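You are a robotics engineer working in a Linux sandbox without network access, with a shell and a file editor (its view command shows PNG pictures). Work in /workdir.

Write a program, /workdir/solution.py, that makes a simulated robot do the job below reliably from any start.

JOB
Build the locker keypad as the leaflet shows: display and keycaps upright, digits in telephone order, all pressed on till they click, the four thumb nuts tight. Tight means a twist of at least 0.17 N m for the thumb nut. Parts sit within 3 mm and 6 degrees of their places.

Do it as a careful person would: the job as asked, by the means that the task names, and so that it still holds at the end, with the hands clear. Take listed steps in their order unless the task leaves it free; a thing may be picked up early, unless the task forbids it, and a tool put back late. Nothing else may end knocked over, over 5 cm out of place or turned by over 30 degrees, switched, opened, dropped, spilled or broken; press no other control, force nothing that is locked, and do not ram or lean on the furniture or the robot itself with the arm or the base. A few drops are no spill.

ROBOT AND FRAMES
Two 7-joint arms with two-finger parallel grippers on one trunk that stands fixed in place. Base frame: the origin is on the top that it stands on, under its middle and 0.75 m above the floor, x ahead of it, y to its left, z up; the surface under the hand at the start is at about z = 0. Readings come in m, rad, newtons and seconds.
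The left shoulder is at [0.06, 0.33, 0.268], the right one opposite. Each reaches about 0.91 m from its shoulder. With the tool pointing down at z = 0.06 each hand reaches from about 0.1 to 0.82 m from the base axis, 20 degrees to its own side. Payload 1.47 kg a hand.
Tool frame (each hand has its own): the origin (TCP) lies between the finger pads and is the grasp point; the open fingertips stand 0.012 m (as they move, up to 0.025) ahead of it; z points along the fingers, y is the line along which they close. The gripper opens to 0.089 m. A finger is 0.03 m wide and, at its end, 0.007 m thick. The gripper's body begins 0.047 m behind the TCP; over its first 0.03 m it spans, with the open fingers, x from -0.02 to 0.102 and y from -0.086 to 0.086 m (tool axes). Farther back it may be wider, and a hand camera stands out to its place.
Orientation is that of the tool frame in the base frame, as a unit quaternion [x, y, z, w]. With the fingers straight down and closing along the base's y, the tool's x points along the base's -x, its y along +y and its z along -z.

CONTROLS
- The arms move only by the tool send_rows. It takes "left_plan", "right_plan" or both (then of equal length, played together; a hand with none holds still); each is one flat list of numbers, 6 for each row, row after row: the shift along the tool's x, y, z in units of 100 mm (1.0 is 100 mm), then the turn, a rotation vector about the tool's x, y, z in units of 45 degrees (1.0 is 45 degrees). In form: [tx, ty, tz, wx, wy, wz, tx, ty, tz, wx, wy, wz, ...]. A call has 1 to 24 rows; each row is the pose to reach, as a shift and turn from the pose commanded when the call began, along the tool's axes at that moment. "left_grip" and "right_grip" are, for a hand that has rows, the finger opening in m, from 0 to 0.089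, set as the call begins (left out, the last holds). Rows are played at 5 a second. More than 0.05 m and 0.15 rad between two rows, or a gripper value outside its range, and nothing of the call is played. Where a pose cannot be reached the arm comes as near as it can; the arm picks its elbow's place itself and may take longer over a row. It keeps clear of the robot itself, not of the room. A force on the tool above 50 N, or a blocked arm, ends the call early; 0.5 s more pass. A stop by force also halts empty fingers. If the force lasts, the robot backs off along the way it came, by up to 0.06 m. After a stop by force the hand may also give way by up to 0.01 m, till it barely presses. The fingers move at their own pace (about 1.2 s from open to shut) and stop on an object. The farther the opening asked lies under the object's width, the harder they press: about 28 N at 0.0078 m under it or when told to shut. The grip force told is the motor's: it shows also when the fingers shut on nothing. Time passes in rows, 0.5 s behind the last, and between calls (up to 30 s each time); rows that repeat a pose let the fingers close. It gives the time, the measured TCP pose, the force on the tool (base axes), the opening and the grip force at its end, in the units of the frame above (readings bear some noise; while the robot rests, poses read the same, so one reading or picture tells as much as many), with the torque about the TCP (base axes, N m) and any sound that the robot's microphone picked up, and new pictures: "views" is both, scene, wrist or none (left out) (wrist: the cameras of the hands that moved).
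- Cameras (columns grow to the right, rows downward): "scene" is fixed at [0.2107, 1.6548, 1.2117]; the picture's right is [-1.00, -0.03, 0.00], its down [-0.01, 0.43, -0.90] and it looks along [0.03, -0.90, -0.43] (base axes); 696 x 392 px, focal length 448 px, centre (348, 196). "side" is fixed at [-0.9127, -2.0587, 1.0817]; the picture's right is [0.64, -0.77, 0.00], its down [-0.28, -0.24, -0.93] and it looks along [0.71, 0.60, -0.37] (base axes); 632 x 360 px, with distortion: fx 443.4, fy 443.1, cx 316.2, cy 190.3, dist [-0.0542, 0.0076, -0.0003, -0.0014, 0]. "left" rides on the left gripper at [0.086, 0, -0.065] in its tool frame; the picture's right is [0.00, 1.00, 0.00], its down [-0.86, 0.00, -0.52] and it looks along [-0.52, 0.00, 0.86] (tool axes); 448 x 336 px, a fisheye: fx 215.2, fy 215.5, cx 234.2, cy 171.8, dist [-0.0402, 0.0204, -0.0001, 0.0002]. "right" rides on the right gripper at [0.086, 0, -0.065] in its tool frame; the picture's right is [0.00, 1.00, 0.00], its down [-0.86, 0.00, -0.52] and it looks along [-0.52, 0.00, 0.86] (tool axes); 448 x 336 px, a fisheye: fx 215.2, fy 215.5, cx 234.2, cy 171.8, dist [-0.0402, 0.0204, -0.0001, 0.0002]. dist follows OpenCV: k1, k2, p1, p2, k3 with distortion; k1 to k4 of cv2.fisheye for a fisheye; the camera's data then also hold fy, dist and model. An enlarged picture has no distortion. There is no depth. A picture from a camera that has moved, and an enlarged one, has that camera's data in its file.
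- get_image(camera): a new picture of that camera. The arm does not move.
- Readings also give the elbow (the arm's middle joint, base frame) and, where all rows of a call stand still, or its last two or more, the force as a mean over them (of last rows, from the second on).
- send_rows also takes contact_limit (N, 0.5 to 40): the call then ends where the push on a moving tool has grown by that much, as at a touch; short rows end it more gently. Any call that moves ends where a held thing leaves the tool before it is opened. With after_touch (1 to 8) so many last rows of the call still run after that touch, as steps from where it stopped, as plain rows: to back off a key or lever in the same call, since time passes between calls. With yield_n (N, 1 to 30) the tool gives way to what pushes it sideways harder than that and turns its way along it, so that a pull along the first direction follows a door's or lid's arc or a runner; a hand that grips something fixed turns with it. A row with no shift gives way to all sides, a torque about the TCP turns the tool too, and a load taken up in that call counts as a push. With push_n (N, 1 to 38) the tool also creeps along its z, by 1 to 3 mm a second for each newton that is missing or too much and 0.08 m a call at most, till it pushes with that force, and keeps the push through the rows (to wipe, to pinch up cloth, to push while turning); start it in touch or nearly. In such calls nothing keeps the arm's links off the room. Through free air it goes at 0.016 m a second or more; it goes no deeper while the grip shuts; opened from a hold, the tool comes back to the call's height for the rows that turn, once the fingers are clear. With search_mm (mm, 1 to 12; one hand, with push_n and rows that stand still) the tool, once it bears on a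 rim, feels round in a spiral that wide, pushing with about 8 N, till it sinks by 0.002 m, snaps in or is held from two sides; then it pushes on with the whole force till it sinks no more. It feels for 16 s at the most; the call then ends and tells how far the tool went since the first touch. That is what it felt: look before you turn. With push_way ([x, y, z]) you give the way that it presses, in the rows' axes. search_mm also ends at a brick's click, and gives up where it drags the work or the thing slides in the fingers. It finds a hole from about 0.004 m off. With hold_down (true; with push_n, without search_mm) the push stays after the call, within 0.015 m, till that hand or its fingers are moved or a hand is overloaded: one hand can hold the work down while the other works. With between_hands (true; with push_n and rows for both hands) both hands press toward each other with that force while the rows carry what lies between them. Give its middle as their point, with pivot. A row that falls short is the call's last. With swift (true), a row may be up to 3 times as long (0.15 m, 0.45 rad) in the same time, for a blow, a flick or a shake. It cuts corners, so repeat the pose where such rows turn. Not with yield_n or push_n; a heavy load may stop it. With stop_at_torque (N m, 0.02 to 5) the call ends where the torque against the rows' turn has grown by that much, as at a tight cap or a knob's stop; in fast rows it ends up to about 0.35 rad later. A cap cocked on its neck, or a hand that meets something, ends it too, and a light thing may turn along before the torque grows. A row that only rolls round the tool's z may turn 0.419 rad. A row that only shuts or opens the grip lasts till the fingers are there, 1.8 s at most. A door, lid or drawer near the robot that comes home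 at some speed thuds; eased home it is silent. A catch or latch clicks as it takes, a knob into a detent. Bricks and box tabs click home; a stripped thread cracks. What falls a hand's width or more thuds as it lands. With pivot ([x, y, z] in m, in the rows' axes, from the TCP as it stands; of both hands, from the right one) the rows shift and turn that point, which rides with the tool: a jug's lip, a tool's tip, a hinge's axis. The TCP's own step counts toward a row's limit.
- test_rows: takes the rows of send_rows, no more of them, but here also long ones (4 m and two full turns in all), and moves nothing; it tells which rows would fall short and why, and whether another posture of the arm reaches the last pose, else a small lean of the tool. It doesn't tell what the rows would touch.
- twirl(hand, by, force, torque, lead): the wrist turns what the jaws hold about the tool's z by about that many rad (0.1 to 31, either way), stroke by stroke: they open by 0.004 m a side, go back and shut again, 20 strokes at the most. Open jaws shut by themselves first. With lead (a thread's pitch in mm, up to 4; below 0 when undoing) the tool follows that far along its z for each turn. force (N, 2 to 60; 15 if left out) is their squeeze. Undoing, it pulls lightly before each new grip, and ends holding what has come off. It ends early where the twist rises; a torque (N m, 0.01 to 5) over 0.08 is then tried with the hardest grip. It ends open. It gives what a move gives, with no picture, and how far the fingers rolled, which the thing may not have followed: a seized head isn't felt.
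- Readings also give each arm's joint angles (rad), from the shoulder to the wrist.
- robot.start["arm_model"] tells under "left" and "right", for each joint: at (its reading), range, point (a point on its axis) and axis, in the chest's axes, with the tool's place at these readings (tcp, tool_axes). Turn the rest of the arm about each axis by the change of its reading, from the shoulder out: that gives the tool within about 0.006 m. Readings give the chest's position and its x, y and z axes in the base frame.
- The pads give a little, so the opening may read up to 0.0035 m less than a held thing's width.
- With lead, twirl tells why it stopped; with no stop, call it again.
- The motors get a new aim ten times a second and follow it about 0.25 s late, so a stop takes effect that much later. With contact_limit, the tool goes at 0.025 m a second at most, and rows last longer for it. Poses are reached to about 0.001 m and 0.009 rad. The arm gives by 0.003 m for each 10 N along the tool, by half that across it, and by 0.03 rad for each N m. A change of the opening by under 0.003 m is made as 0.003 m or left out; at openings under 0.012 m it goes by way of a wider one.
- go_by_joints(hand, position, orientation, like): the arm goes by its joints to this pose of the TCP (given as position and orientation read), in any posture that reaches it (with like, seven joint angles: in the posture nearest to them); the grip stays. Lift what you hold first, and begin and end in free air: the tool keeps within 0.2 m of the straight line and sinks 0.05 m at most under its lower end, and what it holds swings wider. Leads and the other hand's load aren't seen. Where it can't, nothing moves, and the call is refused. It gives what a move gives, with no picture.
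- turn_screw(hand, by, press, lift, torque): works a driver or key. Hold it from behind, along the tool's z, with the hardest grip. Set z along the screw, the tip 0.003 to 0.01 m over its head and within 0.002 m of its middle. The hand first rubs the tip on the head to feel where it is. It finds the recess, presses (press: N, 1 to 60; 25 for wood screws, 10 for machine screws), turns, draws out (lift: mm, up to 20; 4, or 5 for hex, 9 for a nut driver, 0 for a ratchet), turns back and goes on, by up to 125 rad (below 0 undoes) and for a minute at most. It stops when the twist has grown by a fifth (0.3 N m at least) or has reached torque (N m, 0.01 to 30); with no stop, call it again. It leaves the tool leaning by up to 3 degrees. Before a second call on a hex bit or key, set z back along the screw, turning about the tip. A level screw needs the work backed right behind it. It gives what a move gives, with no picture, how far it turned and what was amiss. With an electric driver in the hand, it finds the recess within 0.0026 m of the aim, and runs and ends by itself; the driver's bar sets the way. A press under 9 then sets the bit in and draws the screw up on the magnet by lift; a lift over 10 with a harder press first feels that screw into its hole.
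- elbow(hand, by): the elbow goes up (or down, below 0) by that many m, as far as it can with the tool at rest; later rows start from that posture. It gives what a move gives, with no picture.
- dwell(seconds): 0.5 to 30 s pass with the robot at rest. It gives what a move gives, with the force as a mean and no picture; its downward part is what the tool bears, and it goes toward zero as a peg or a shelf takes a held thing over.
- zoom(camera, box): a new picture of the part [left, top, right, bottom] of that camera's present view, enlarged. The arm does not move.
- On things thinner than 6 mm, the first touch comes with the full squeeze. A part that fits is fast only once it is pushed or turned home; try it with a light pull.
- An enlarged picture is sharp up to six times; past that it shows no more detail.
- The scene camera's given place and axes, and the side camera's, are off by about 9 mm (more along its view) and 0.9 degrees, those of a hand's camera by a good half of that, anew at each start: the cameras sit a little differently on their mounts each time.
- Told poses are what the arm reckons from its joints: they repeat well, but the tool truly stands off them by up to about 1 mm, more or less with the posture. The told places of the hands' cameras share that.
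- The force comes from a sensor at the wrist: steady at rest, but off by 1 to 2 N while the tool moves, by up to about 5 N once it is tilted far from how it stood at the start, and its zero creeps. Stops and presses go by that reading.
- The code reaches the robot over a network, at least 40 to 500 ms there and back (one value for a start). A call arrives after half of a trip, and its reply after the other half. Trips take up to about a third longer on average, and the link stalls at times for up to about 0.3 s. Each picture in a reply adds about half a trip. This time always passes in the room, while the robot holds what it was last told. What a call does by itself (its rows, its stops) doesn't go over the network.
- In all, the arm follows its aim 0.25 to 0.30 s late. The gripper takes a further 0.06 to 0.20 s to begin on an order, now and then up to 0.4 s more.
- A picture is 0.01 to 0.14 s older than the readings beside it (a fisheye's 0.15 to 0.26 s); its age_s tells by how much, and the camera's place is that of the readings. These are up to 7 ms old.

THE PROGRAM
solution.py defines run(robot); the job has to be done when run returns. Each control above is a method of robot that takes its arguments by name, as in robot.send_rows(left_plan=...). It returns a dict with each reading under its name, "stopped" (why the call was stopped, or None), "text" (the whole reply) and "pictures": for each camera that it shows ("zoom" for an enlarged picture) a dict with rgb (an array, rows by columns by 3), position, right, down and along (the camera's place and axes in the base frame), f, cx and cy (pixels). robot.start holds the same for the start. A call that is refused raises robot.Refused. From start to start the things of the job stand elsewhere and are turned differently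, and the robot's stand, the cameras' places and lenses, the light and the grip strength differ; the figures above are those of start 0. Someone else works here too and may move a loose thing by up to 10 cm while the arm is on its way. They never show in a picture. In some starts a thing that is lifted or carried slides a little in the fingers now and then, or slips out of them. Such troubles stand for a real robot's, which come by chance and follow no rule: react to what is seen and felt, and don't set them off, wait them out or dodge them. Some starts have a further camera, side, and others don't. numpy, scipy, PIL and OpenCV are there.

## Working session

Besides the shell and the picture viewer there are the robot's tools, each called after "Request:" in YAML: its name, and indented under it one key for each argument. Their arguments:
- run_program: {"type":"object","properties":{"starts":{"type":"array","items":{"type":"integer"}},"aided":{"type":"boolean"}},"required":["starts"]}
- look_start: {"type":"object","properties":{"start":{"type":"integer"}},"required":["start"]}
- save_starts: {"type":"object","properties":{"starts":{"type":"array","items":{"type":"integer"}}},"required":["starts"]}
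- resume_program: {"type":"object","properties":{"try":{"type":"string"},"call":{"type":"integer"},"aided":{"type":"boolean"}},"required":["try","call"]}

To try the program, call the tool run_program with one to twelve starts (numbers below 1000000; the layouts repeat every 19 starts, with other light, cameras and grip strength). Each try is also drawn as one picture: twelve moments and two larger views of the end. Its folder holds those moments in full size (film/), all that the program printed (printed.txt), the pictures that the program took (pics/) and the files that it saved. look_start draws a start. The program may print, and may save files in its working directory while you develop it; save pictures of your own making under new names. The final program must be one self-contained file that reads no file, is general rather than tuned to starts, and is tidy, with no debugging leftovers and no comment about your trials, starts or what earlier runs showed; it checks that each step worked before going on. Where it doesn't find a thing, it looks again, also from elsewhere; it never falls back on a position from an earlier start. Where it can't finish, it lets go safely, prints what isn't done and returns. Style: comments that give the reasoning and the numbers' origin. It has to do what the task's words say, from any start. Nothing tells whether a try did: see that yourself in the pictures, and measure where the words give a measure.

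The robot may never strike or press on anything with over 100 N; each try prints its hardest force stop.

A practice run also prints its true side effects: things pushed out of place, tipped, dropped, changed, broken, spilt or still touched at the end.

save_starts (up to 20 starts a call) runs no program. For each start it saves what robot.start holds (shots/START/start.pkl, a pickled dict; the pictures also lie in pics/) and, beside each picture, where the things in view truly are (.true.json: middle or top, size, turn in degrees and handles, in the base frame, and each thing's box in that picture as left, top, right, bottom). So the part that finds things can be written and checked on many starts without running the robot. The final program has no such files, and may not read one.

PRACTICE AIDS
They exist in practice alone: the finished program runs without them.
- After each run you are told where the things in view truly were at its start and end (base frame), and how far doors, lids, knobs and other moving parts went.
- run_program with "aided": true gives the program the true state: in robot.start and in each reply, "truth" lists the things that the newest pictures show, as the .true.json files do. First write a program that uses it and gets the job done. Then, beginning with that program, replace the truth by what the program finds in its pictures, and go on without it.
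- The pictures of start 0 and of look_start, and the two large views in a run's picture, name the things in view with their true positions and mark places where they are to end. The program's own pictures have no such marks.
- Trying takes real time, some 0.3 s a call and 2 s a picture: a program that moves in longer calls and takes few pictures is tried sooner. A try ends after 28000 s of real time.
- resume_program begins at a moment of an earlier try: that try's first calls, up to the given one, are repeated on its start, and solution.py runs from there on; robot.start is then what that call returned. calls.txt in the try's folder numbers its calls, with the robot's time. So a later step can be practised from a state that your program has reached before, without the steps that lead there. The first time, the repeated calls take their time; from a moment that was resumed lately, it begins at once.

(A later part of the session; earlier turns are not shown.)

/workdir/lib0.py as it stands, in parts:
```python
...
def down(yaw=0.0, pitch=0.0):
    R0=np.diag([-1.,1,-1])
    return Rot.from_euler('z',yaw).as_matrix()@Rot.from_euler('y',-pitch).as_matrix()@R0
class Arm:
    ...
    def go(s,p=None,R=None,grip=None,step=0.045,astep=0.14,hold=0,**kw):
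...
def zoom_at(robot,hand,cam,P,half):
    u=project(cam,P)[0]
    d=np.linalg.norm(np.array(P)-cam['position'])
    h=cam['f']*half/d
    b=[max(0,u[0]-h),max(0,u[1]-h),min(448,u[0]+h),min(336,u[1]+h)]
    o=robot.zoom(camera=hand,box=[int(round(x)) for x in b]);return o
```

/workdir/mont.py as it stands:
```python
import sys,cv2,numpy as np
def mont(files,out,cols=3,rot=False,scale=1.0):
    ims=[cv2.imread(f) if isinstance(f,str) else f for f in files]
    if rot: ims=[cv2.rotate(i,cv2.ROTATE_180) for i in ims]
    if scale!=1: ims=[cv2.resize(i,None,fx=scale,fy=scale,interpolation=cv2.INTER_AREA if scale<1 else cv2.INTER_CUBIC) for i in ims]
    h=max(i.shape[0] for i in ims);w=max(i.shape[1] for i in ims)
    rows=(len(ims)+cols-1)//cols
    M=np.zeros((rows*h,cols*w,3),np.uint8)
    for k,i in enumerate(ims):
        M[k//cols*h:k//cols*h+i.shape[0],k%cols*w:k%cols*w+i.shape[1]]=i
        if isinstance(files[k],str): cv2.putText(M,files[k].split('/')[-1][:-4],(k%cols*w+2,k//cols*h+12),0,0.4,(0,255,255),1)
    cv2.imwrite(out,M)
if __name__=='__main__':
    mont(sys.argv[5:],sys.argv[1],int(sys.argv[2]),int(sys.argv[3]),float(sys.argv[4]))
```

View /workdir/v/right.png

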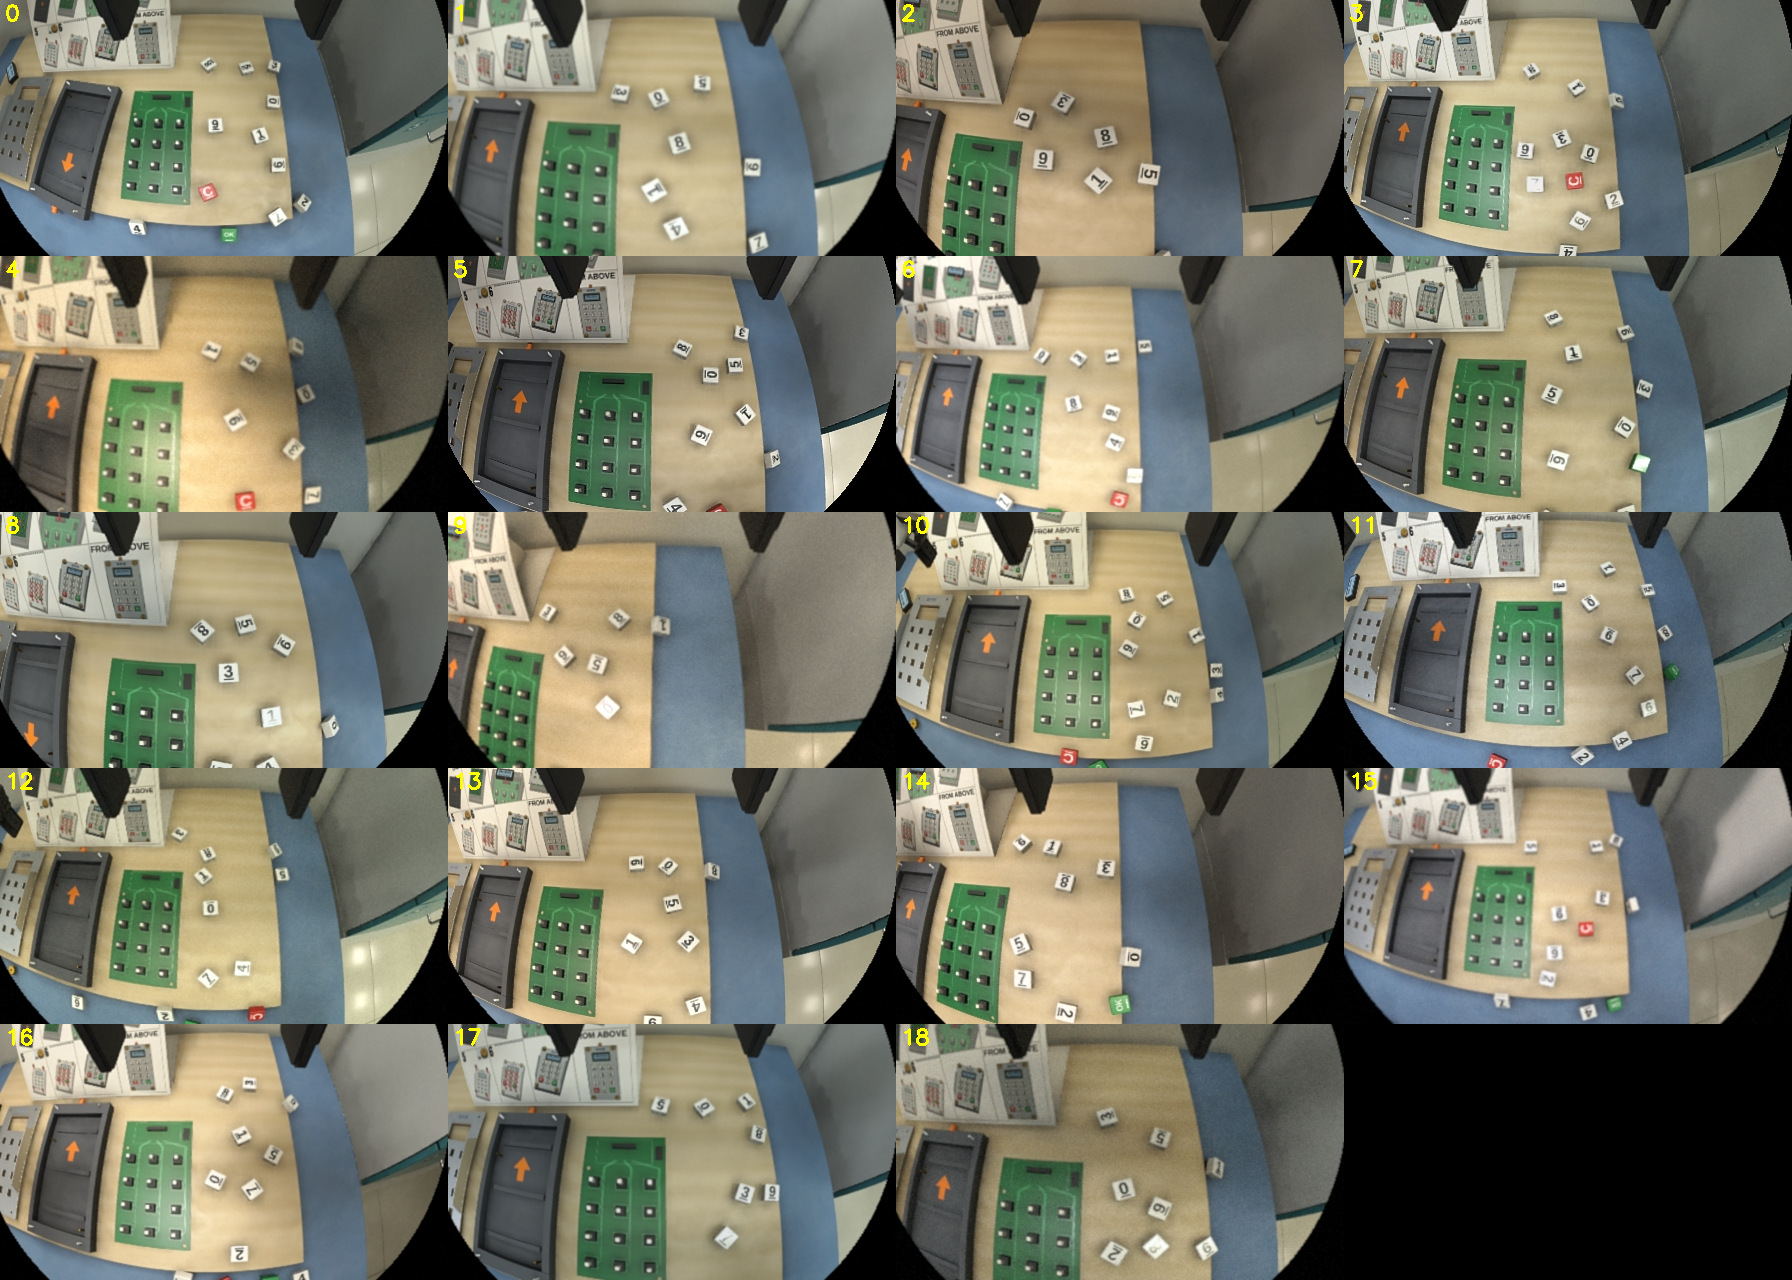

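View /workdir/v/left.png

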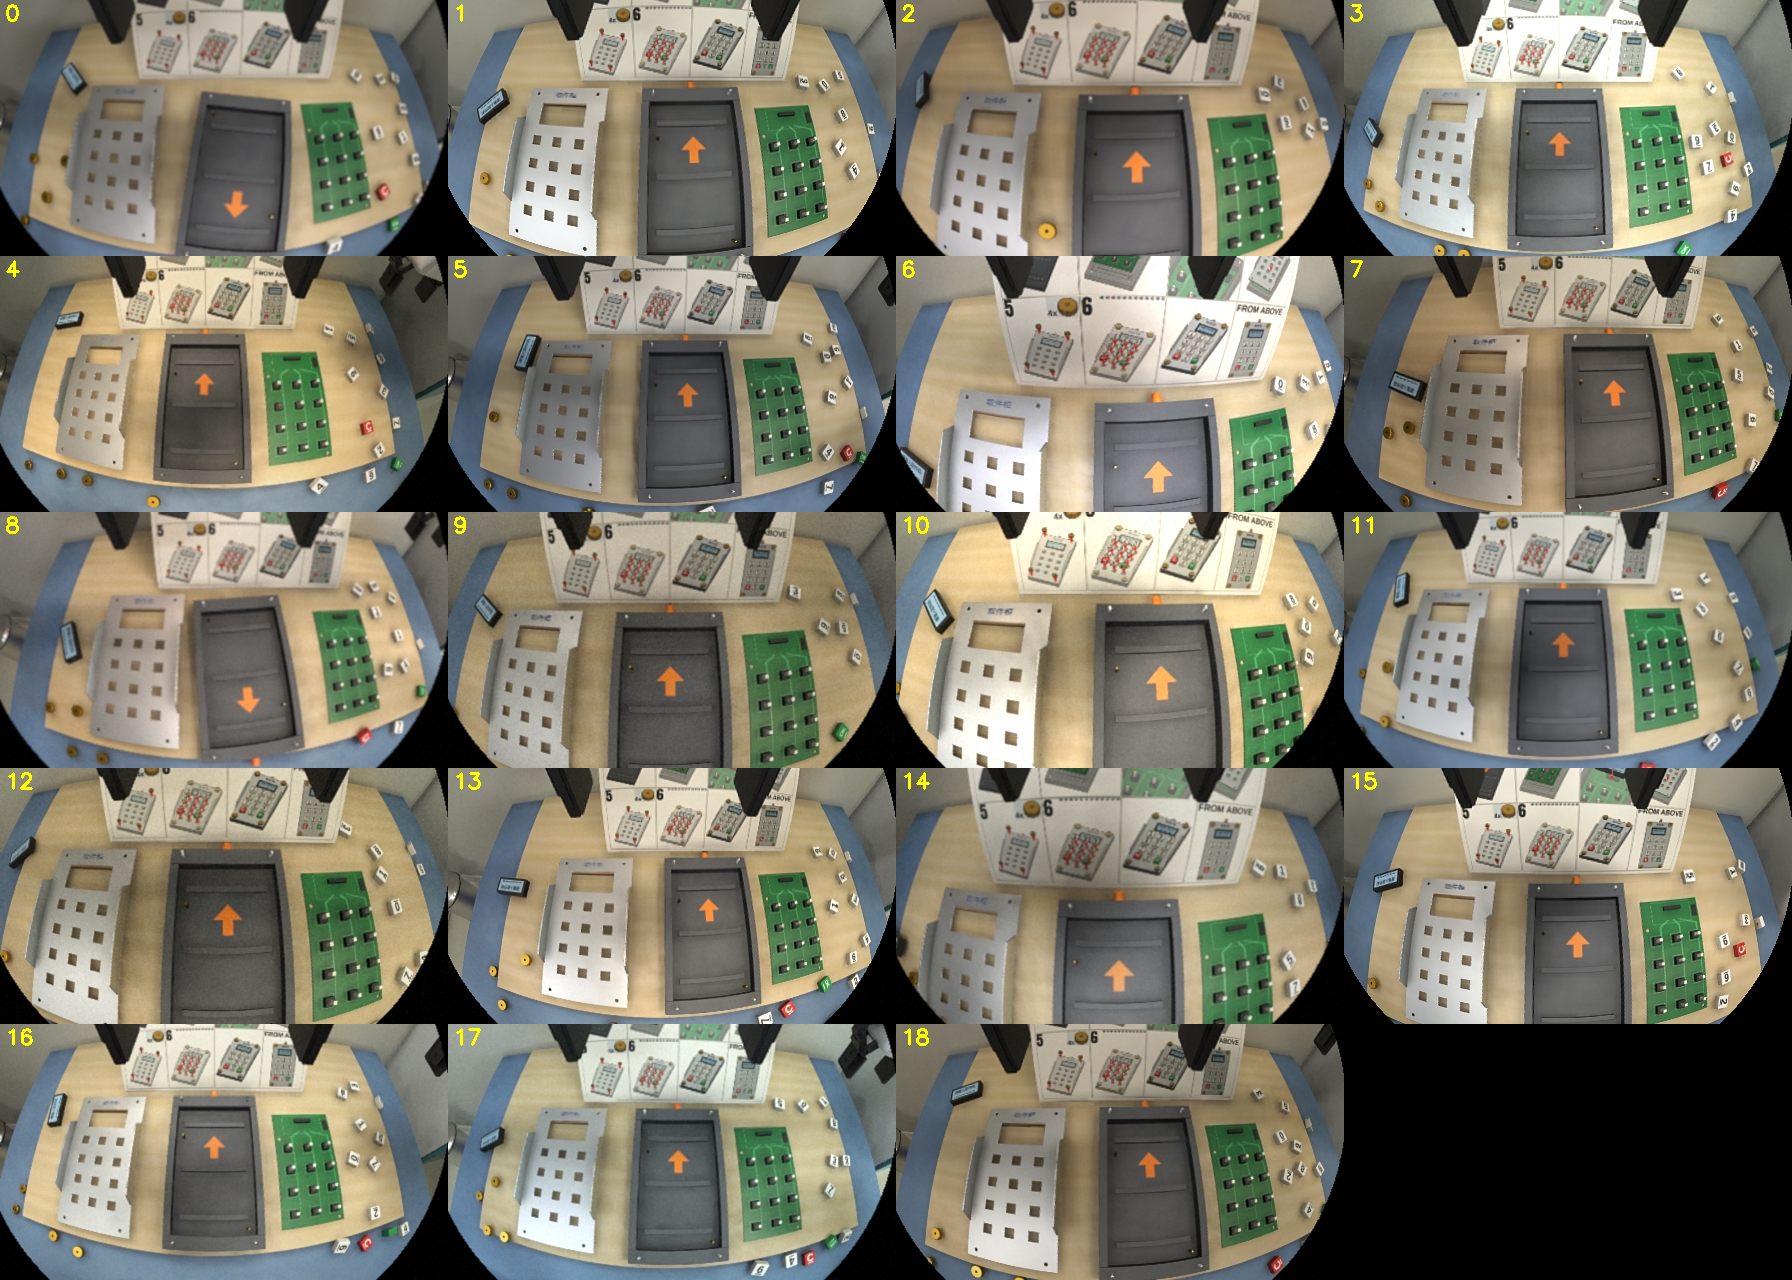

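```bash
cd /workdir; cat >> lib0.py <<'E'
CAMP=np.array([0.086,0,-0.065]);CA=np.array([-0.5165,0,0.8563]);CR=np.array([0,1.,0]);CD=np.cross(CA,CR)
def camof(arm,start):
    c=dict(start['pictures'][arm.n]);c.pop('rgb')
    c.update(position=arm.p+arm.R@CAMP,right=arm.R@CR,down=arm.R@CD,along=arm.R@CA);return c
def aim(P,dist,yaw,elev):
    """tool pose whose camera sees P dist away, elev off the vertical, at tool-ray angle 12 deg off tool z"""
    off=np.radians(12)
    R=down(yaw,elev-off)
    ray=R@np.array([-np.sin(off),0,np.cos(off)])
    return np.array(P)-ray*dist-R@CAMP,R
SH=[]
def shot(robot,arm,P,half,tag=''):
    o=zoom_at(robot,arm.n,camof(arm,robot.start),P,half)
    z=dict(o['pictures']['zoom']);z.update(hand=arm.n,tag=tag,P=np.array(P),last={k:v for k,v in arm.last.items() if k not in('pictures','truth')},keys=list(o))
    SH.append(z);pickle.dump(SH,open('shots.pkl','wb'));return z
E
cp lib0.py solution.py
cat >> solution.py <<'E'
def run(robot):
    L=Arm(robot,'left');R=Arm(robot,'right')
    d=np.radians
    L.go([0.30,0.40,0.30],down(0,0))
    P=[0.36,-0.21,0.02]
    for yaw,el,dist in ((0,0,0.28),(0,35,0.28),(d(50),20,0.25),(d(-60),25,0.25),(d(-120),10,0.25),(d(-180),20,0.25),(d(-90),0,0.3),(0,10,0.2)):
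        o=R.go(*aim(P,dist,yaw,d(el)),hold=2);print(np.round(R.p-o['right_position'],4),o['right_joint angles'],o.get('right joints allow a turn about the tool\'s z of'))
        shot(robot,R,P,0.135,'pcb')
    for dx in (-0.06,0.06):
      for yaw,el in ((0,0),(0,35),(d(-90),35)):
        Q=np.array(P)+[dx,0,0]
        o=R.go(*aim(Q,0.22,yaw,d(el)),hold=2);shot(robot,R,Q,0.08,'pcb')
    P=[0.37,-0.02,0.03]
    for dx in (-0.08,0.08):
      for yaw,el in ((0,0),(0,35),(d(-90),35),(d(60),35)):
        Q=np.array(P)+[dx,0,0]
        o=R.go(*aim(Q,0.25,yaw,d(el)),hold=2);shot(robot,R,Q,0.1,'housing')
    R.go([0.30,-0.40,0.30],down(0,0))
    P=[0.37,0.215,0.02]
    for yaw,el,dist in ((0,0,0.3),(0,35,0.3),(d(-50),20,0.3),(d(60),25,0.3),(d(120),10,0.3),(d(180),20,0.3),(d(90),0,0.3),(0,10,0.25)):
        o=L.go(*aim(P,dist,yaw,d(el)),hold=2);print(np.round(L.p-o['left_position'],4),o['left_joint angles'])
        shot(robot,L,P,0.165,'plate')
    for dx in (-0.08,0.08):
      for yaw,el in ((0,0),(0,45),(d(90),45)):
        Q=np.array(P)+[dx,0,0]
        o=L.go(*aim(Q,0.25,yaw,d(el)),hold=2);shot(robot,L,Q,0.1,'plate')
    print(SH[-1]['keys'])
E
```

```text
(no output)
```

Request:
run_program:
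  starts: [7]

```text
start 7: the program ran to its end; ended at 125 s after 74 calls; force stops 0; side effects: none; picture: runs/004_start7/film.png
truly, at the start (base frame, m): grey keypad housing middle [0.37, -0.02, 0.032], turned -90.0 degrees; green circuit board middle [0.36, -0.21, 0.025], turned -90.0 degrees; front plate middle [0.37, 0.215, 0.035], turned -90.0 degrees; display middle [0.404, 0.376, 0.021], turned 80.0 degrees; thumb nut middle [0.301, 0.403, 0.02], turned -160.0 degrees; thumb nut middle [0.322, 0.349, 0.02], turned 109.0 degrees; thumb nut middle [0.162, 0.221, 0.008], turned -110.0 degrees; thumb nut middle [0.175, 0.354, 0.008], turned -17.0 degrees; one keycap middle [0.489, -0.361, 0.02], turned -79.0 degrees; two keycap middle [0.179, -0.377, 0.008], turned 95.0 degrees; three keycap middle [0.422, -0.489, 0.008], turned 154.0 degrees; four keycap middle [0.207, -0.44, 0.02], turned -169.0 degrees; five keycap middle [0.414, -0.325, 0.02], turned -113.0 degrees; six keycap middle [0.307, -0.335, 0.02], turned 162.0 degrees; seven keycap middle [0.207, -0.32, 0.02], turned -127.0 degrees; eight keycap middle [0.566, -0.325, 0.02], turned -151.0 degrees
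truly, at the end (base frame, m): grey keypad housing middle [0.37, -0.02, 0.032], turned -90.0 degrees; green circuit board middle [0.36, -0.21, 0.025], turned -90.0 degrees; front plate middle [0.37, 0.215, 0.035], turned -90.0 degrees; display middle [0.404, 0.376, 0.021], turned 80.0 degrees; thumb nut middle [0.301, 0.403, 0.02], turned -160.0 degrees; thumb nut middle [0.322, 0.349, 0.02], turned 109.0 degrees; thumb nut middle [0.162, 0.221, 0.008], turned -110.0 degrees; thumb nut middle [0.175, 0.354, 0.008], turned -17.0 degrees; one keycap middle [0.489, -0.361, 0.02], turned -79.0 degrees; two keycap middle [0.179, -0.377, 0.008], turned 95.0 degrees; three keycap middle [0.422, -0.489, 0.008], turned 154.0 degrees; four keycap middle [0.207, -0.44, 0.02], turned -169.0 degrees; five keycap middle [0.414, -0.325, 0.02], turned -113.0 degrees; six keycap middle [0.307, -0.335, 0.02], turned 162.0 degrees; seven keycap middle [0.207, -0.32, 0.02], turned -127.0 degrees; eight keycap middle [0.566, -0.325, 0.02], turned -151.0 degrees
[ 0.0003  0.0002 -0.0002] [1.632, -0.342, -1.239, 2.14, -0.239, 1.321, -2.616] [5.76, -1.222]
[ 0.0004  0.0001 -0.0002] [1.091, -1.143, -0.382, 2.897, -0.721, 1.169, -2.03] [6.283, -1.396]
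[0.0002 0.0006 0.    ] [1.461, -0.991, -0.937, 2.597, -0.787, 1.22, -2.985] [6.283, -0.349]
[-0.0002  0.0003  0.0003] [1.114, -0.552, -0.508, 2.562, -0.532, 1.168, -1.183] [5.411, -2.443]
[ 0.0004 -0.0001 -0.0001] [0.826, -0.707, -0.492, 2.674, -0.332, 1.107, -0.464] [4.538, -3.491]
[-0.      0.0006  0.0004] [0.7, -0.419, -0.314, 2.485, -0.077, 1.185, 0.454] [2.793, -4.712]
[ 0. -0.  0.] [0.927, -0.855, -0.742, 2.553, -0.36, 1.227, -1.093] [5.76, -2.793]
[0.0002 0.     0.0003] [1.637, -0.642, -1.227, 2.452, -0.679, 1.082, -2.271] [5.76, -1.047]
[ 0.0003 -0.0004 -0.0001] [1.025, -0.115, -0.731, 2.077, -0.017, 1.349, -2.833]
[ 0.0004 -0.0004  0.    ] [0.829, -1.115, -0.182, 2.889, -0.476, 1.094, -2.25]
[-0.0003 -0.0005  0.0002] [1.401, -1.021, -0.827, 2.513, -0.688, 1.346, -3.063]
[ 0.0003  0.0004 -0.0003] [1.072, -0.545, -0.403, 2.445, -0.443, 1.285, -1.225]
[ 0.0003 -0.0001  0.0002] [0.787, -0.67, -0.426, 2.524, -0.253, 1.225, -0.52]
[0.0001 0.0003 0.0005] [0.616, -0.361, -0.262, 2.306, -0.042, 1.318, 0.387]
[0.0005 0.0001 0.    ] [0.855, -0.771, -0.71, 2.531, -0.29, 1.196, -1.183]
[-0.      0.0003 -0.0005] [1.466, -0.581, -1.03, 2.382, -0.518, 1.173, -2.384]
['stopped', 'text', '1.91 times; it has an f, cx and cy of its own', 'pictures']
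```

```bash
cd /workdir; python3 -c "
import pickle,cv2
from mont import mont
S=pickle.load(open('runs/004_start7/shots.pkl','rb'))
mont([s['rgb'][:,:,::-1].copy() for s in S],'v/a.png',8,scale=0.5)
print(S[0]['last'])
"
```

```text
{'stopped': None, 'text': "t: 5.1\nleft_position: [0.3006, 0.3998, 0.3002]\nleft_orientation: [-0.001, 1.0, 0.001, 0.0]\nleft_wrist_force: [0.1, 0.0, -0.2]\nleft_mean force: [0.05, -0.03, 0.0]\nleft_moment: [-0.01, 0.02, 0.0]\nleft_opening: 0.0888\nleft_grip_force: 0.1\nleft_joint angles: [0.63, -1.018, -0.552, 2.456, -0.464, 1.623, -2.85]\nleft_elbow: [-0.1061, 0.4852, 0.4599]\nright_position: [0.4303, -0.2102, 0.2187]\nright_orientation: [-0.001, 0.995, 0.001, -0.104]\nright_wrist_force: [0.3, 0.2, 0.3]\nright_mean force: [0.83, 0.81, -0.39]\nright_moment: [-0.02, 0.05, -0.02]\nright_opening: 0.0888\nright_grip_force: 0.1\nright_joint angles: [1.632, -0.342, -1.239, 2.14, -0.239, 1.321, -2.616]\nright_elbow: [0.115, -0.4089, 0.5499]\nright joints allow a turn about the tool's z of: [5.76, -1.222]\nchest position: [-0.0, 0.0001, 0.268]\nchest axes: [[1.0, 0.0, 0.0], [0.0, 1.0, 0.0], [0.0, 0.0, 1.0]]\nhead pan, tilt: [-0.155, 1.058]", 't': 5.1, 'left_position': [0.3006, 0.3998, 0.3002], 'left_orientation': [-0.001, 1.0, 0.001, 0.0], 'left_wrist_force': [0.1, 0.0, -0.2], 'left_mean force': [0.05, -0.03, 0.0], 'left_moment': [-0.01, 0.02, 0.0], 'left_opening': 0.0888, 'left_grip_force': 0.1, 'left_joint angles': [0.63, -1.018, -0.552, 2.456, -0.464, 1.623, -2.85], 'left_elbow': [-0.1061, 0.4852, 0.4599], 'right_position': [0.4303, -0.2102, 0.2187], 'right_orientation': [-0.001, 0.995, 0.001, -0.104], 'right_wrist_force': [0.3, 0.2, 0.3], 'right_mean force': [0.83, 0.81, -0.39], 'right_moment': [-0.02, 0.05, -0.02], 'right_opening': 0.0888, 'right_grip_force':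 0.1, 'right_joint angles': [1.632, -0.342, -1.239, 2.14, -0.239, 1.321, -2.616], 'right_elbow': [0.115, -0.4089, 0.5499], "right joints allow a turn about the tool's z of": [5.76, -1.222], 'chest position': [-0.0, 0.0001, 0.268], 'chest axes': [[1.0, 0.0, 0.0], [0.0, 1.0, 0.0], [0.0, 0.0, 1.0]], 'head pan, tilt': [-0.155, 1.058]}
```

View /workdir/v/a.png

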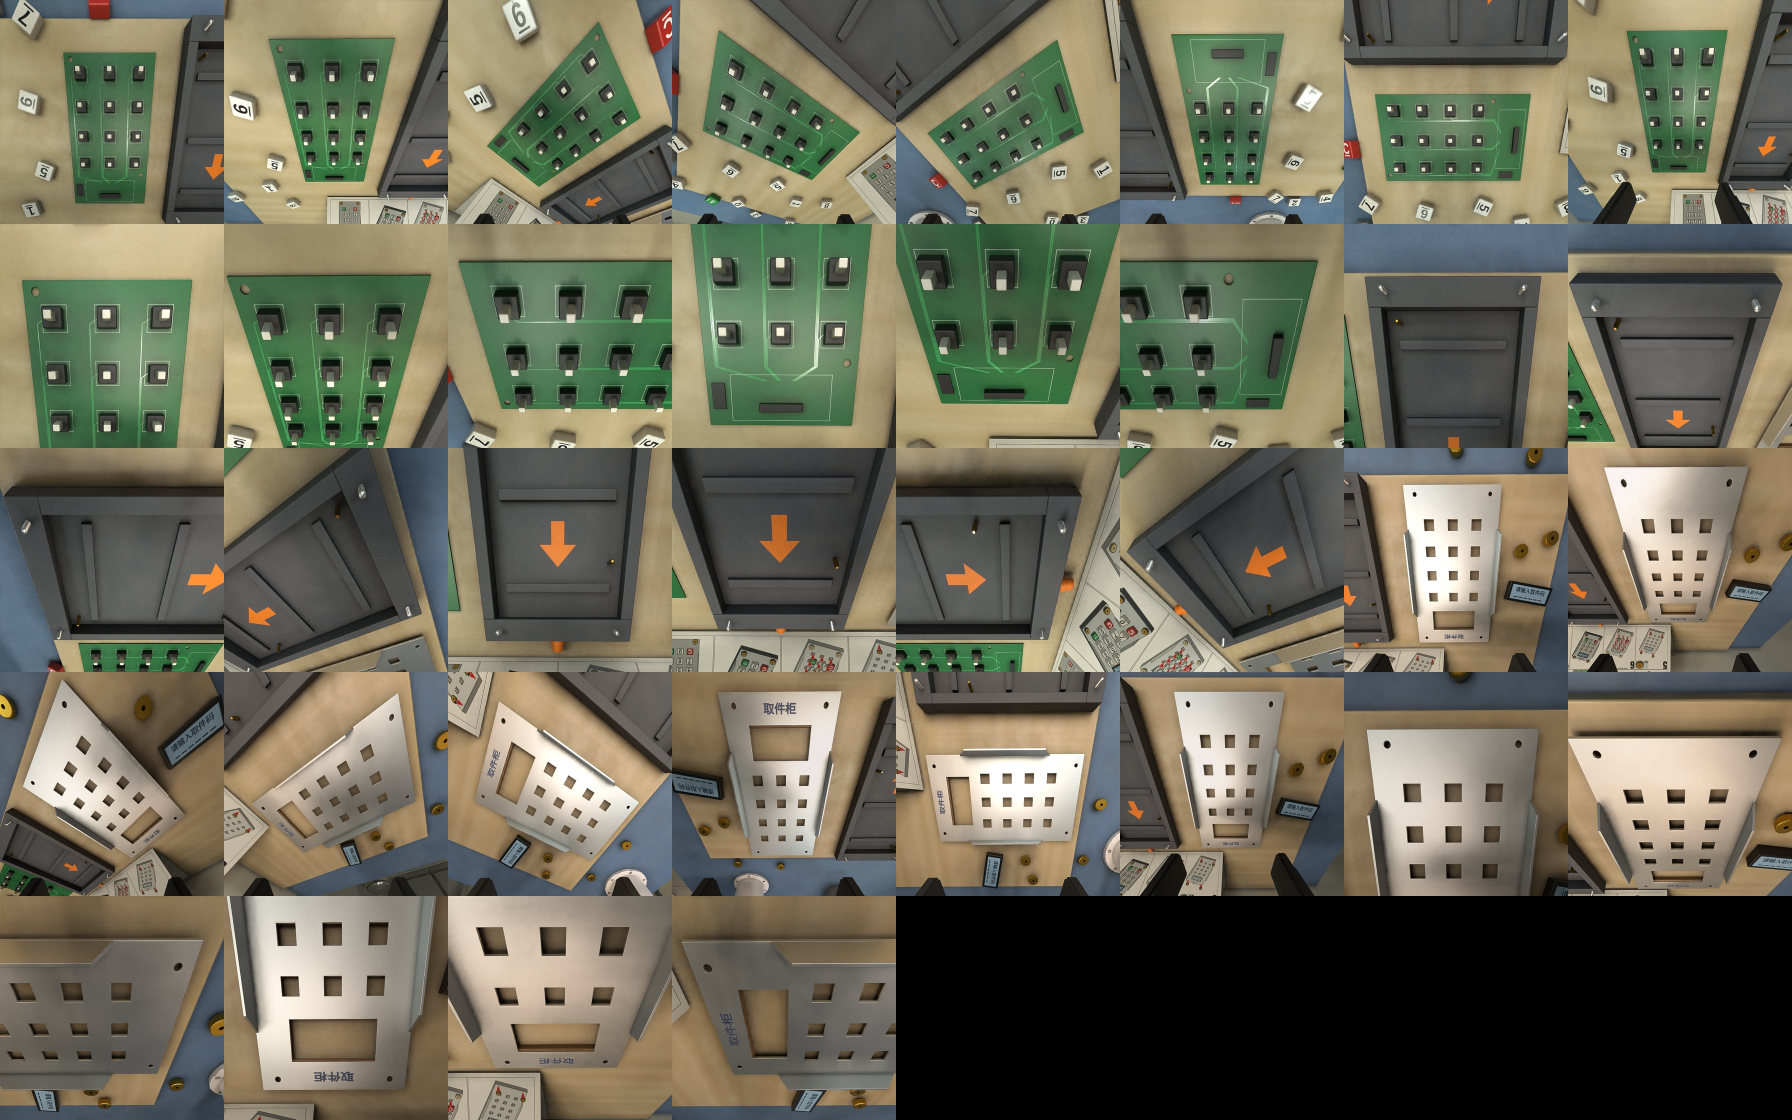

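```bash
cd /workdir; cat > vis.py <<'E'
import numpy as np, cv2, pickle
from scipy.spatial.transform import Rotation as Rot
from scipy.optimize import least_squares
from scipy import ndimage as ndi
def rv(w): return Rot.from_rotvec(w).as_matrix()
class View:
    def __init__(s,pic,cal=np.zeros(6)):
        s.pic=pic;s.rgb=pic['rgb'];s.img=s.rgb.astype(np.float32);s.f=pic['f'];s.c=np.array([pic['cx'],pic['cy']])
        U,_,Vt=np.linalg.svd(np.c_[pic['right'],pic['down'],pic['along']]);s.R0=U@Vt;s.p0=np.array(pic['position'],float);s.setcal(cal)
    def setcal(s,cal):
        s.p=s.p0+s.R0@cal[:3];s.R=s.R0@rv(cal[3:6])
        s.off=cal[6:8] if len(cal)>6 else np.zeros(2)
    def proj(s,P):
        Q=(np.asarray(P,float)-s.p)@s.R
        return s.c+s.off+s.f*Q[...,:2]/Q[...,2:]
    def hit(s,uv,z):
        d=np.r_[(np.asarray(uv)-s.c-s.off)/s.f,1]@s.R.T
        return s.p+d*(z-s.p[2])/d[2]
def ortho(v,c,hx,hy,res):
    """x up, y left"""
    X,Y=np.meshgrid(np.arange(hx,-hx-1e-9,-res),np.arange(hy,-hy-1e-9,-res),indexing='ij')
    P=np.stack([X+c[0],Y+c[1],X*0+c[2]],-1);u=v.proj(P).astype(np.float32)
    return cv2.remap(v.rgb,u[...,0],u[...,1],cv2.INTER_CUBIC)
def grid(im,hx,hy,res,step=0.01):
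    im=im[:,:,::-1].copy()
    for k in range(-int(hx/step),int(hx/step)+1):
        r=int(round((hx-k*step)/res));cv2.line(im,(0,r),(12,r),(0,255,255));cv2.putText(im,str(int(round(k*step*1000))),(14,r+4),0,0.35,(0,255,255))
    for k in range(-int(hy/step),int(hy/step)+1):
        r=int(round((hy-k*step)/res));cv2.line(im,(r,0),(r,12),(0,255,255));cv2.putText(im,str(int(round(k*step*1000))),(r-8,22),0,0.35,(0,255,255))
    return im
E
python3 -c "
from vis import *
from mont import mont
S=pickle.load(open('runs/004_start7/shots.pkl','rb'))
a=grid(ortho(View(S[0]),[0.36,-0.21,0.014],0.16,0.1,0.0003),0.16,0.1,0.0003)
b=grid(ortho(View(S[22]),[0.37,0.215,0.022],0.16,0.1,0.0003),0.16,0.1,0.0003)
mont([a,b],'v/a.png',2)
"
```

```text
(no output)
```

View /workdir/v/a.png

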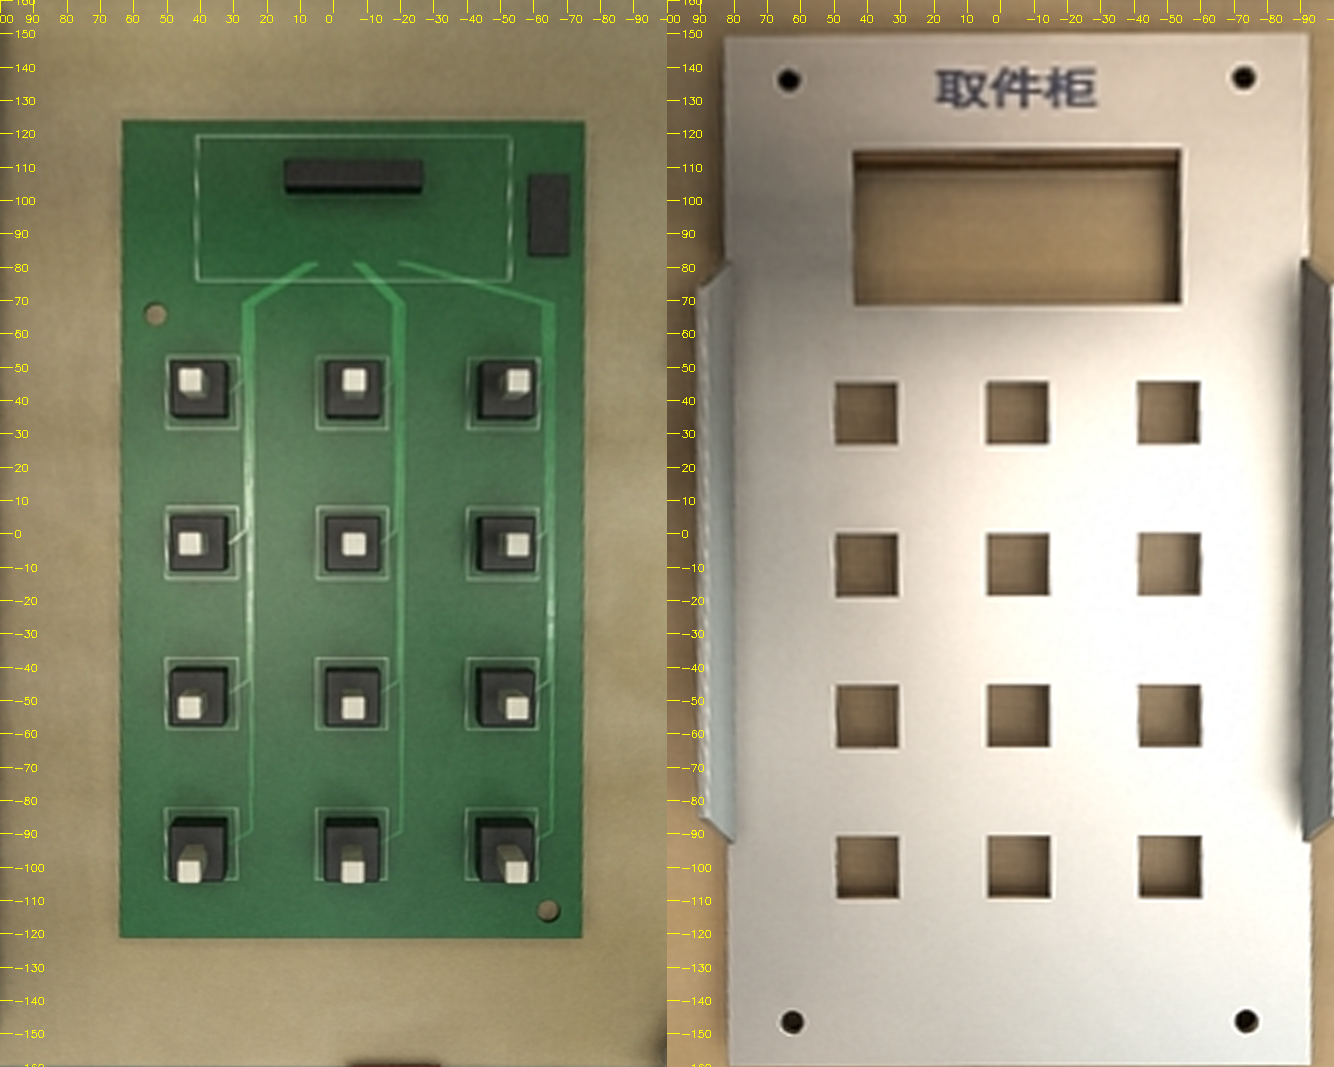

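```bash
cd /workdir; cat >> vis.py <<'E'
def seg(a,b,n,m=0.12):
    a=np.array(a,float);b=np.array(b,float);t=np.linspace(m,1-m,n)[:,None]
    d=(b-a)/np.linalg.norm(b-a)
    return np.c_[a+t*(b-a),np.tile(d,(n,1))]
def rect(x,y,z,hx,hy,nx,ny,m=0.15):
    c=[(x+hx,y-hy,z),(x+hx,y+hy,z),(x-hx,y+hy,z),(x-hx,y-hy,z)]
    return np.vstack([seg(c[i],c[(i+1)%4],(ny,nx)[i%2],m) for i in range(4)])
def circ(x,y,z,r,n):
    a=np.arange(n)*2*np.pi/n
    return np.c_[x+r*np.cos(a),y+r*np.sin(a),a*0+z,-np.sin(a),np.cos(a),a*0]
def hidden(P,eye,boxes,eps=0.0004):
    h=np.zeros(len(P),bool);d=eye-P;d=np.where(abs(d)<1e-9,1e-9,d)
    for lo,hi in boxes:
        a=(np.array(lo)+eps-P)/d;b=(np.array(hi)-eps-P)/d
        t0=np.minimum(a,b).max(1);t1=np.maximum(a,b).min(1)
        h|=(t1>np.maximum(t0,0))&(t0<1)
    return h
def samp(img,u):
    u=u.astype(np.float32)
    return cv2.remap(img,u[...,0],u[...,1],cv2.INTER_CUBIC,borderMode=cv2.BORDER_REPLICATE)
def measure(v,E,rng,kind=None):
    u=v.proj(E[:,:3]);t=v.proj(E[:,:3]+1e-4*E[:,3:6])-u;t/=np.linalg.norm(t,axis=1)[:,None]+1e-12
    n=np.c_[-t[:,1],t[:,0]]
    s=np.arange(-rng-2,rng+2.01,0.25)
    prof=sum(samp(v.img,u[:,None]+s[None,:,None]*n[:,None]+k*t[:,None]) for k in (-1,0,1))/3
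    g=np.linalg.norm(ndi.gaussian_filter1d(prof,2.5,axis=1,order=1),axis=2)*4
    if kind is not None and kind.any():
        l=-ndi.gaussian_filter1d(prof.mean(2),3.0,axis=1,order=2)*16*2
        g[kind]=l[kind].clip(0)
    pk=(g[:,1:-1]>=g[:,:-2])&(g[:,1:-1]>g[:,2:])&(abs(s[1:-1])<=rng)
    sc=np.where(pk,g[:,1:-1]*np.exp(-0.5*(s[1:-1]/(0.7*rng))**2),0);i=sc.argmax(1)+1;r=np.arange(len(u))
    a,b,c=g[r,i-1],g[r,i],g[r,i+1]
    d=s[i]+0.25*0.5*(a-c)/np.minimum(a-2*b+c,-1e-9)
    ok=(sc.max(1)>3)&(u>3).all(1)&(u<444).all(1)
    return u+d[:,None]*n,n,ok,b
def shift(v,E,rng):
    u=v.proj(E[:,:3]);t=v.proj(E[:,:3]+1e-4*E[:,3:6])-u;t/=np.linalg.norm(t,axis=1)[:,None]+1e-12
    n=np.c_[-t[:,1],t[:,0]];im=cv2.GaussianBlur(v.img,(0,0),1.5)
    gx=cv2.Sobel(im,-1,1,0)/8;gy=cv2.Sobel(im,-1,0,1)/8
    best=(-1,)
    for dx in range(-rng,rng+1):
        for dy in range(-rng,rng+1):
            q=np.round(u+[dx,dy]).astype(int).clip(0,447)
            sc=np.minimum(np.linalg.norm(gx[q[:,1],q[:,0]]*n[:,:1]+gy[q[:,1],q[:,0]]*n[:,1:],axis=1),15).sum()
            if sc>best[0]:best=(sc,dx,dy)
    return np.array(best[1:],float)
def draw(v,E,scale=2,col=(0,0,255),im=None):
    if im is None: im=cv2.resize(v.rgb[:,:,::-1],None,fx=scale,fy=scale,interpolation=cv2.INTER_CUBIC)
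    for u in v.proj(E[:,:3]):
        if (abs(u)<2000).all(): cv2.circle(im,tuple(np.round(((u+0.5)*scale-0.5)*16).astype(int)),16,col,-1,cv2.LINE_AA,4)
    return im
def bundle(views,model,G,pose,cal,free,rngs=(5,4,3,2,2),coarse=True,freecal=True,freepose=(0,1,2,5)):
    """pose xyz+rotvec ; model(G)->E,kind,boxes"""
    G=dict(G);pose=np.array(pose,float);cal=np.array(cal,float);fp=list(freepose)
    def world(G,pose):
        E,kind,boxes=model(G);R=rv(pose[3:])
        return np.c_[E[:,:3]@R.T+pose[:3],E[:,3:]@R.T],kind,boxes,E,R
    for it,rng in enumerate(rngs):
        W,kind,boxes,E,R=world(G,pose);M=[]
        for v in views:
            v.setcal(cal);vis=~hidden(E[:,:3],(v.p-pose[:3])@R,boxes)
            if it==0 and coarse: v.off=shift(v,W[vis&~kind],16)
            q,n,ok,b=measure(v,W,rng,kind);M.append((q,n,ok&vis))
        fr=free if it>=2 else []
        def un(x):
            p=pose.copy();p[fp]=x[:len(fp)];c=x[len(fp):len(fp)+len(cal)] if freecal else cal
            return dict(G,**dict(zip(fr,x[len(fp)+len(cal):]))),p,c
        def res(x):
            g,p,c=un(x);W=world(g,p)[0];out=[]
            for v,(q,n,ok) in zip(views,M):
                v.setcal(c);out.append(((v.proj(W[ok,:3])-q[ok])*n[ok]).sum(1))
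            return np.r_[np.concatenate(out),(x-x0)*1.0]
        x0=np.r_[pose[fp],cal,[G[k] for k in fr]]
        o=least_squares(res,x0,loss='cauchy',f_scale=0.15*rng,x_scale=0.001,max_nfev=25)
        G,pose,cal=un(o.x);r=res(o.x)
        print(it,'med',np.median(abs(r)).round(3),len(r),'pose',(pose*1000).round(2),'cal',(cal*1000).round(2))
    k=0;per=[]
    for q,n,ok in M:
        per.append(round(float(np.median(abs(r[k:k+ok.sum()]))),2));k+=ok.sum()
    print(per);print({k:round(float(G[k])*1000,2) for k in free})
    return G,pose,cal,world(G,pose)[0]
E
cat > g1.py <<'E'
from vis import *
from mont import mont
S=pickle.load(open('runs/004_start7/shots.pkl','rb'))
V=[View(s) for s in S if s['tag']=='pcb']
G=dict(hx=.12,hy=.068,r0=.04,p=.044,zs=.024,hs=.003,zb=.009,hb=.008,sq=.0105,h1x=.063,h1y=.058,h2x=-.112,h2y=-.058,hr=.003,dx=.095,dhx=.021,dhy=.046,hex=.1,hez=.008,hehx=.003,hehy=.02)
def model(g):
    E=[rect(0,0,0,g['hx'],g['hy'],40,24,0.03)];L=[];B=[]
    for i in range(4):
        for j in (-1,0,1):
            x=g['r0']-i*g['p'];y=j*g['p']
            E+=[rect(x,y,g['zs'],g['hs'],g['hs'],2,2,0.35),rect(x,y,g['zb'],g['hb'],g['hb'],3,3,0.25)]
            L+=[rect(x,y,0,g['sq'],g['sq'],3,3,0.25)]
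            B+=[((x-g['hb'],y-g['hb'],0),(x+g['hb'],y+g['hb'],g['zb'])),((x-g['hs'],y-g['hs'],0),(x+g['hs'],y+g['hs'],g['zs']))]
    E+=[circ(g['h1x'],g['h1y'],0,g['hr'],12),circ(g['h2x'],g['h2y'],0,g['hr'],12),rect(g['hex'],0,g['hez'],g['hehx'],g['hehy'],2,8,0.25)]
    L+=[rect(g['dx'],0,0,g['dhx'],g['dhy'],6,12)]
    E=np.vstack(E);L=np.vstack(L)
    return np.vstack([E,L]),np.r_[np.zeros(len(E),bool),np.ones(len(L),bool)],B
G,pose,cal,W=bundle(V,model,G,[.36,-.21,.014,0,0,0],np.zeros(6),[k for k in G if k!='p'],rngs=(5,4,3,3,3,2,2,1.5))
G,pose,cal2,W=bundle(V,model,G,pose,np.r_[cal,0,0],[k for k in G],rngs=(2,2,1.5,1.5),coarse=False,freepose=range(6))
pickle.dump(cal2,open('calR7.pkl','wb'))
mont([draw(V[i],W) for i in (9,13)],'v/a.png',2)
E
time python3 g1.py
```

```text
0 med 0.435 6454 pose [ 359.89 -211.09   14.9     0.      0.      0.99] cal [ 5.18 -2.55  4.49  1.14 -0.14 -3.7 ]
1 med 0.364 6623 pose [ 359.94 -211.11   14.78    0.      0.      0.7 ] cal [ 5.2  -2.86  4.92  0.56 -0.49 -3.21]
2 med 0.306 6632 pose [ 359.93 -211.13   14.69    0.      0.      0.59] cal [ 5.31 -3.08  5.2   0.17 -0.97 -3.42]
3 med 0.3 6618 pose [ 359.93 -211.13   14.66    0.      0.      0.61] cal [ 5.33 -3.11  5.24  0.13 -1.08 -3.51]
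4 med 0.3 6629 pose [ 359.93 -211.14   14.65    0.      0.      0.59] cal [ 5.32 -3.13  5.25  0.09 -1.01 -3.46]
5 med 0.291 6628 pose [ 3.5993e+02 -2.1113e+02  1.4610e+01  0.0000e+00  0.0000e+00  3.4000e-01] cal [ 5.36 -3.13  5.29  0.14 -1.22 -3.34]
6 med 0.289 6627 pose [ 3.5993e+02 -2.1113e+02  1.4610e+01  0.0000e+00  0.0000e+00  3.3000e-01] cal [ 5.38 -3.14  5.28  0.12 -1.29 -3.36]
7 med 0.278 6547 pose [ 3.5994e+02 -2.1113e+02  1.4580e+01  0.0000e+00  0.0000e+00  1.0000e-01] cal [ 5.4  -3.11  5.32  0.29 -1.41 -3.22]
[0.31, 0.29, 0.52, 0.27, 0.15, 0.29, 0.17, 0.26, 0.37, 0.26, 0.43, 0.37, 0.26, 0.4]
{'hx': 119.94, 'hy': 67.92, 'r0': 40.01, 'zs': 23.56, 'hs': 2.94, 'zb': 10.1, 'hb': 7.73, 'sq': 10.37, 'h1x': 62.6, 'h1y': 57.74, 'h2x': -111.53, 'h2y': -57.56, 'hr': 2.7, 'dx': 94.13, 'dhx': 21.08, 'dhy': 45.88, 'hex': 101.9, 'hez': 6.73, 'hehx': 4.19, 'hehy': 20.06}
0 med 0.266 6607 pose [ 359.92 -211.15   14.59   -2.24    0.58    0.47] cal [   5.5    -3.16    5.42    1.09   -3.11   -4.2  -548.74 -357.46]
1 med 0.267 6623 pose [ 359.92 -211.15   14.6    -2.35    0.57    0.65] cal [   5.49   -3.18    5.41    1.05   -3.12   -4.39 -578.42 -367.21]
2 med 0.251 6580 pose [ 3.5992e+02 -2.1116e+02  1.4540e+01 -2.7400e+00  7.6000e-01  3.2000e-01] cal [   5.49   -3.09    5.18    1.13   -3.24   -4.17 -583.42 -383.91]
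3 med 0.251 6570 pose [ 359.91 -211.18   14.57   -3.05    0.6     0.38] cal [   5.43   -3.1     5.11    1.04   -3.03   -4.06 -591.38 -399.8 ]
[0.38, 0.22, 0.41, 0.29, 0.17, 0.28, 0.17, 0.21, 0.3, 0.27, 0.27, 0.33, 0.23, 0.29]
{'hx': 120.08, 'hy': 67.96, 'r0': 40.1, 'p': 44.07, 'zs': 23.7, 'hs': 2.93, 'zb': 10.01, 'hb': 7.75, 'sq': 10.37, 'h1x': 62.78, 'h1y': 57.92, 'h2x': -111.72, 'h2y': -57.55, 'hr': 2.74, 'dx': 94.23, 'dhx': 21.1, 'dhy': 45.93, 'hex': 102.39, 'hez': 6.59, 'hehx': 3.86, 'hehy': 20.09}
real	0m44.924s
user	0m57.712s
sys	0m0.732s
```

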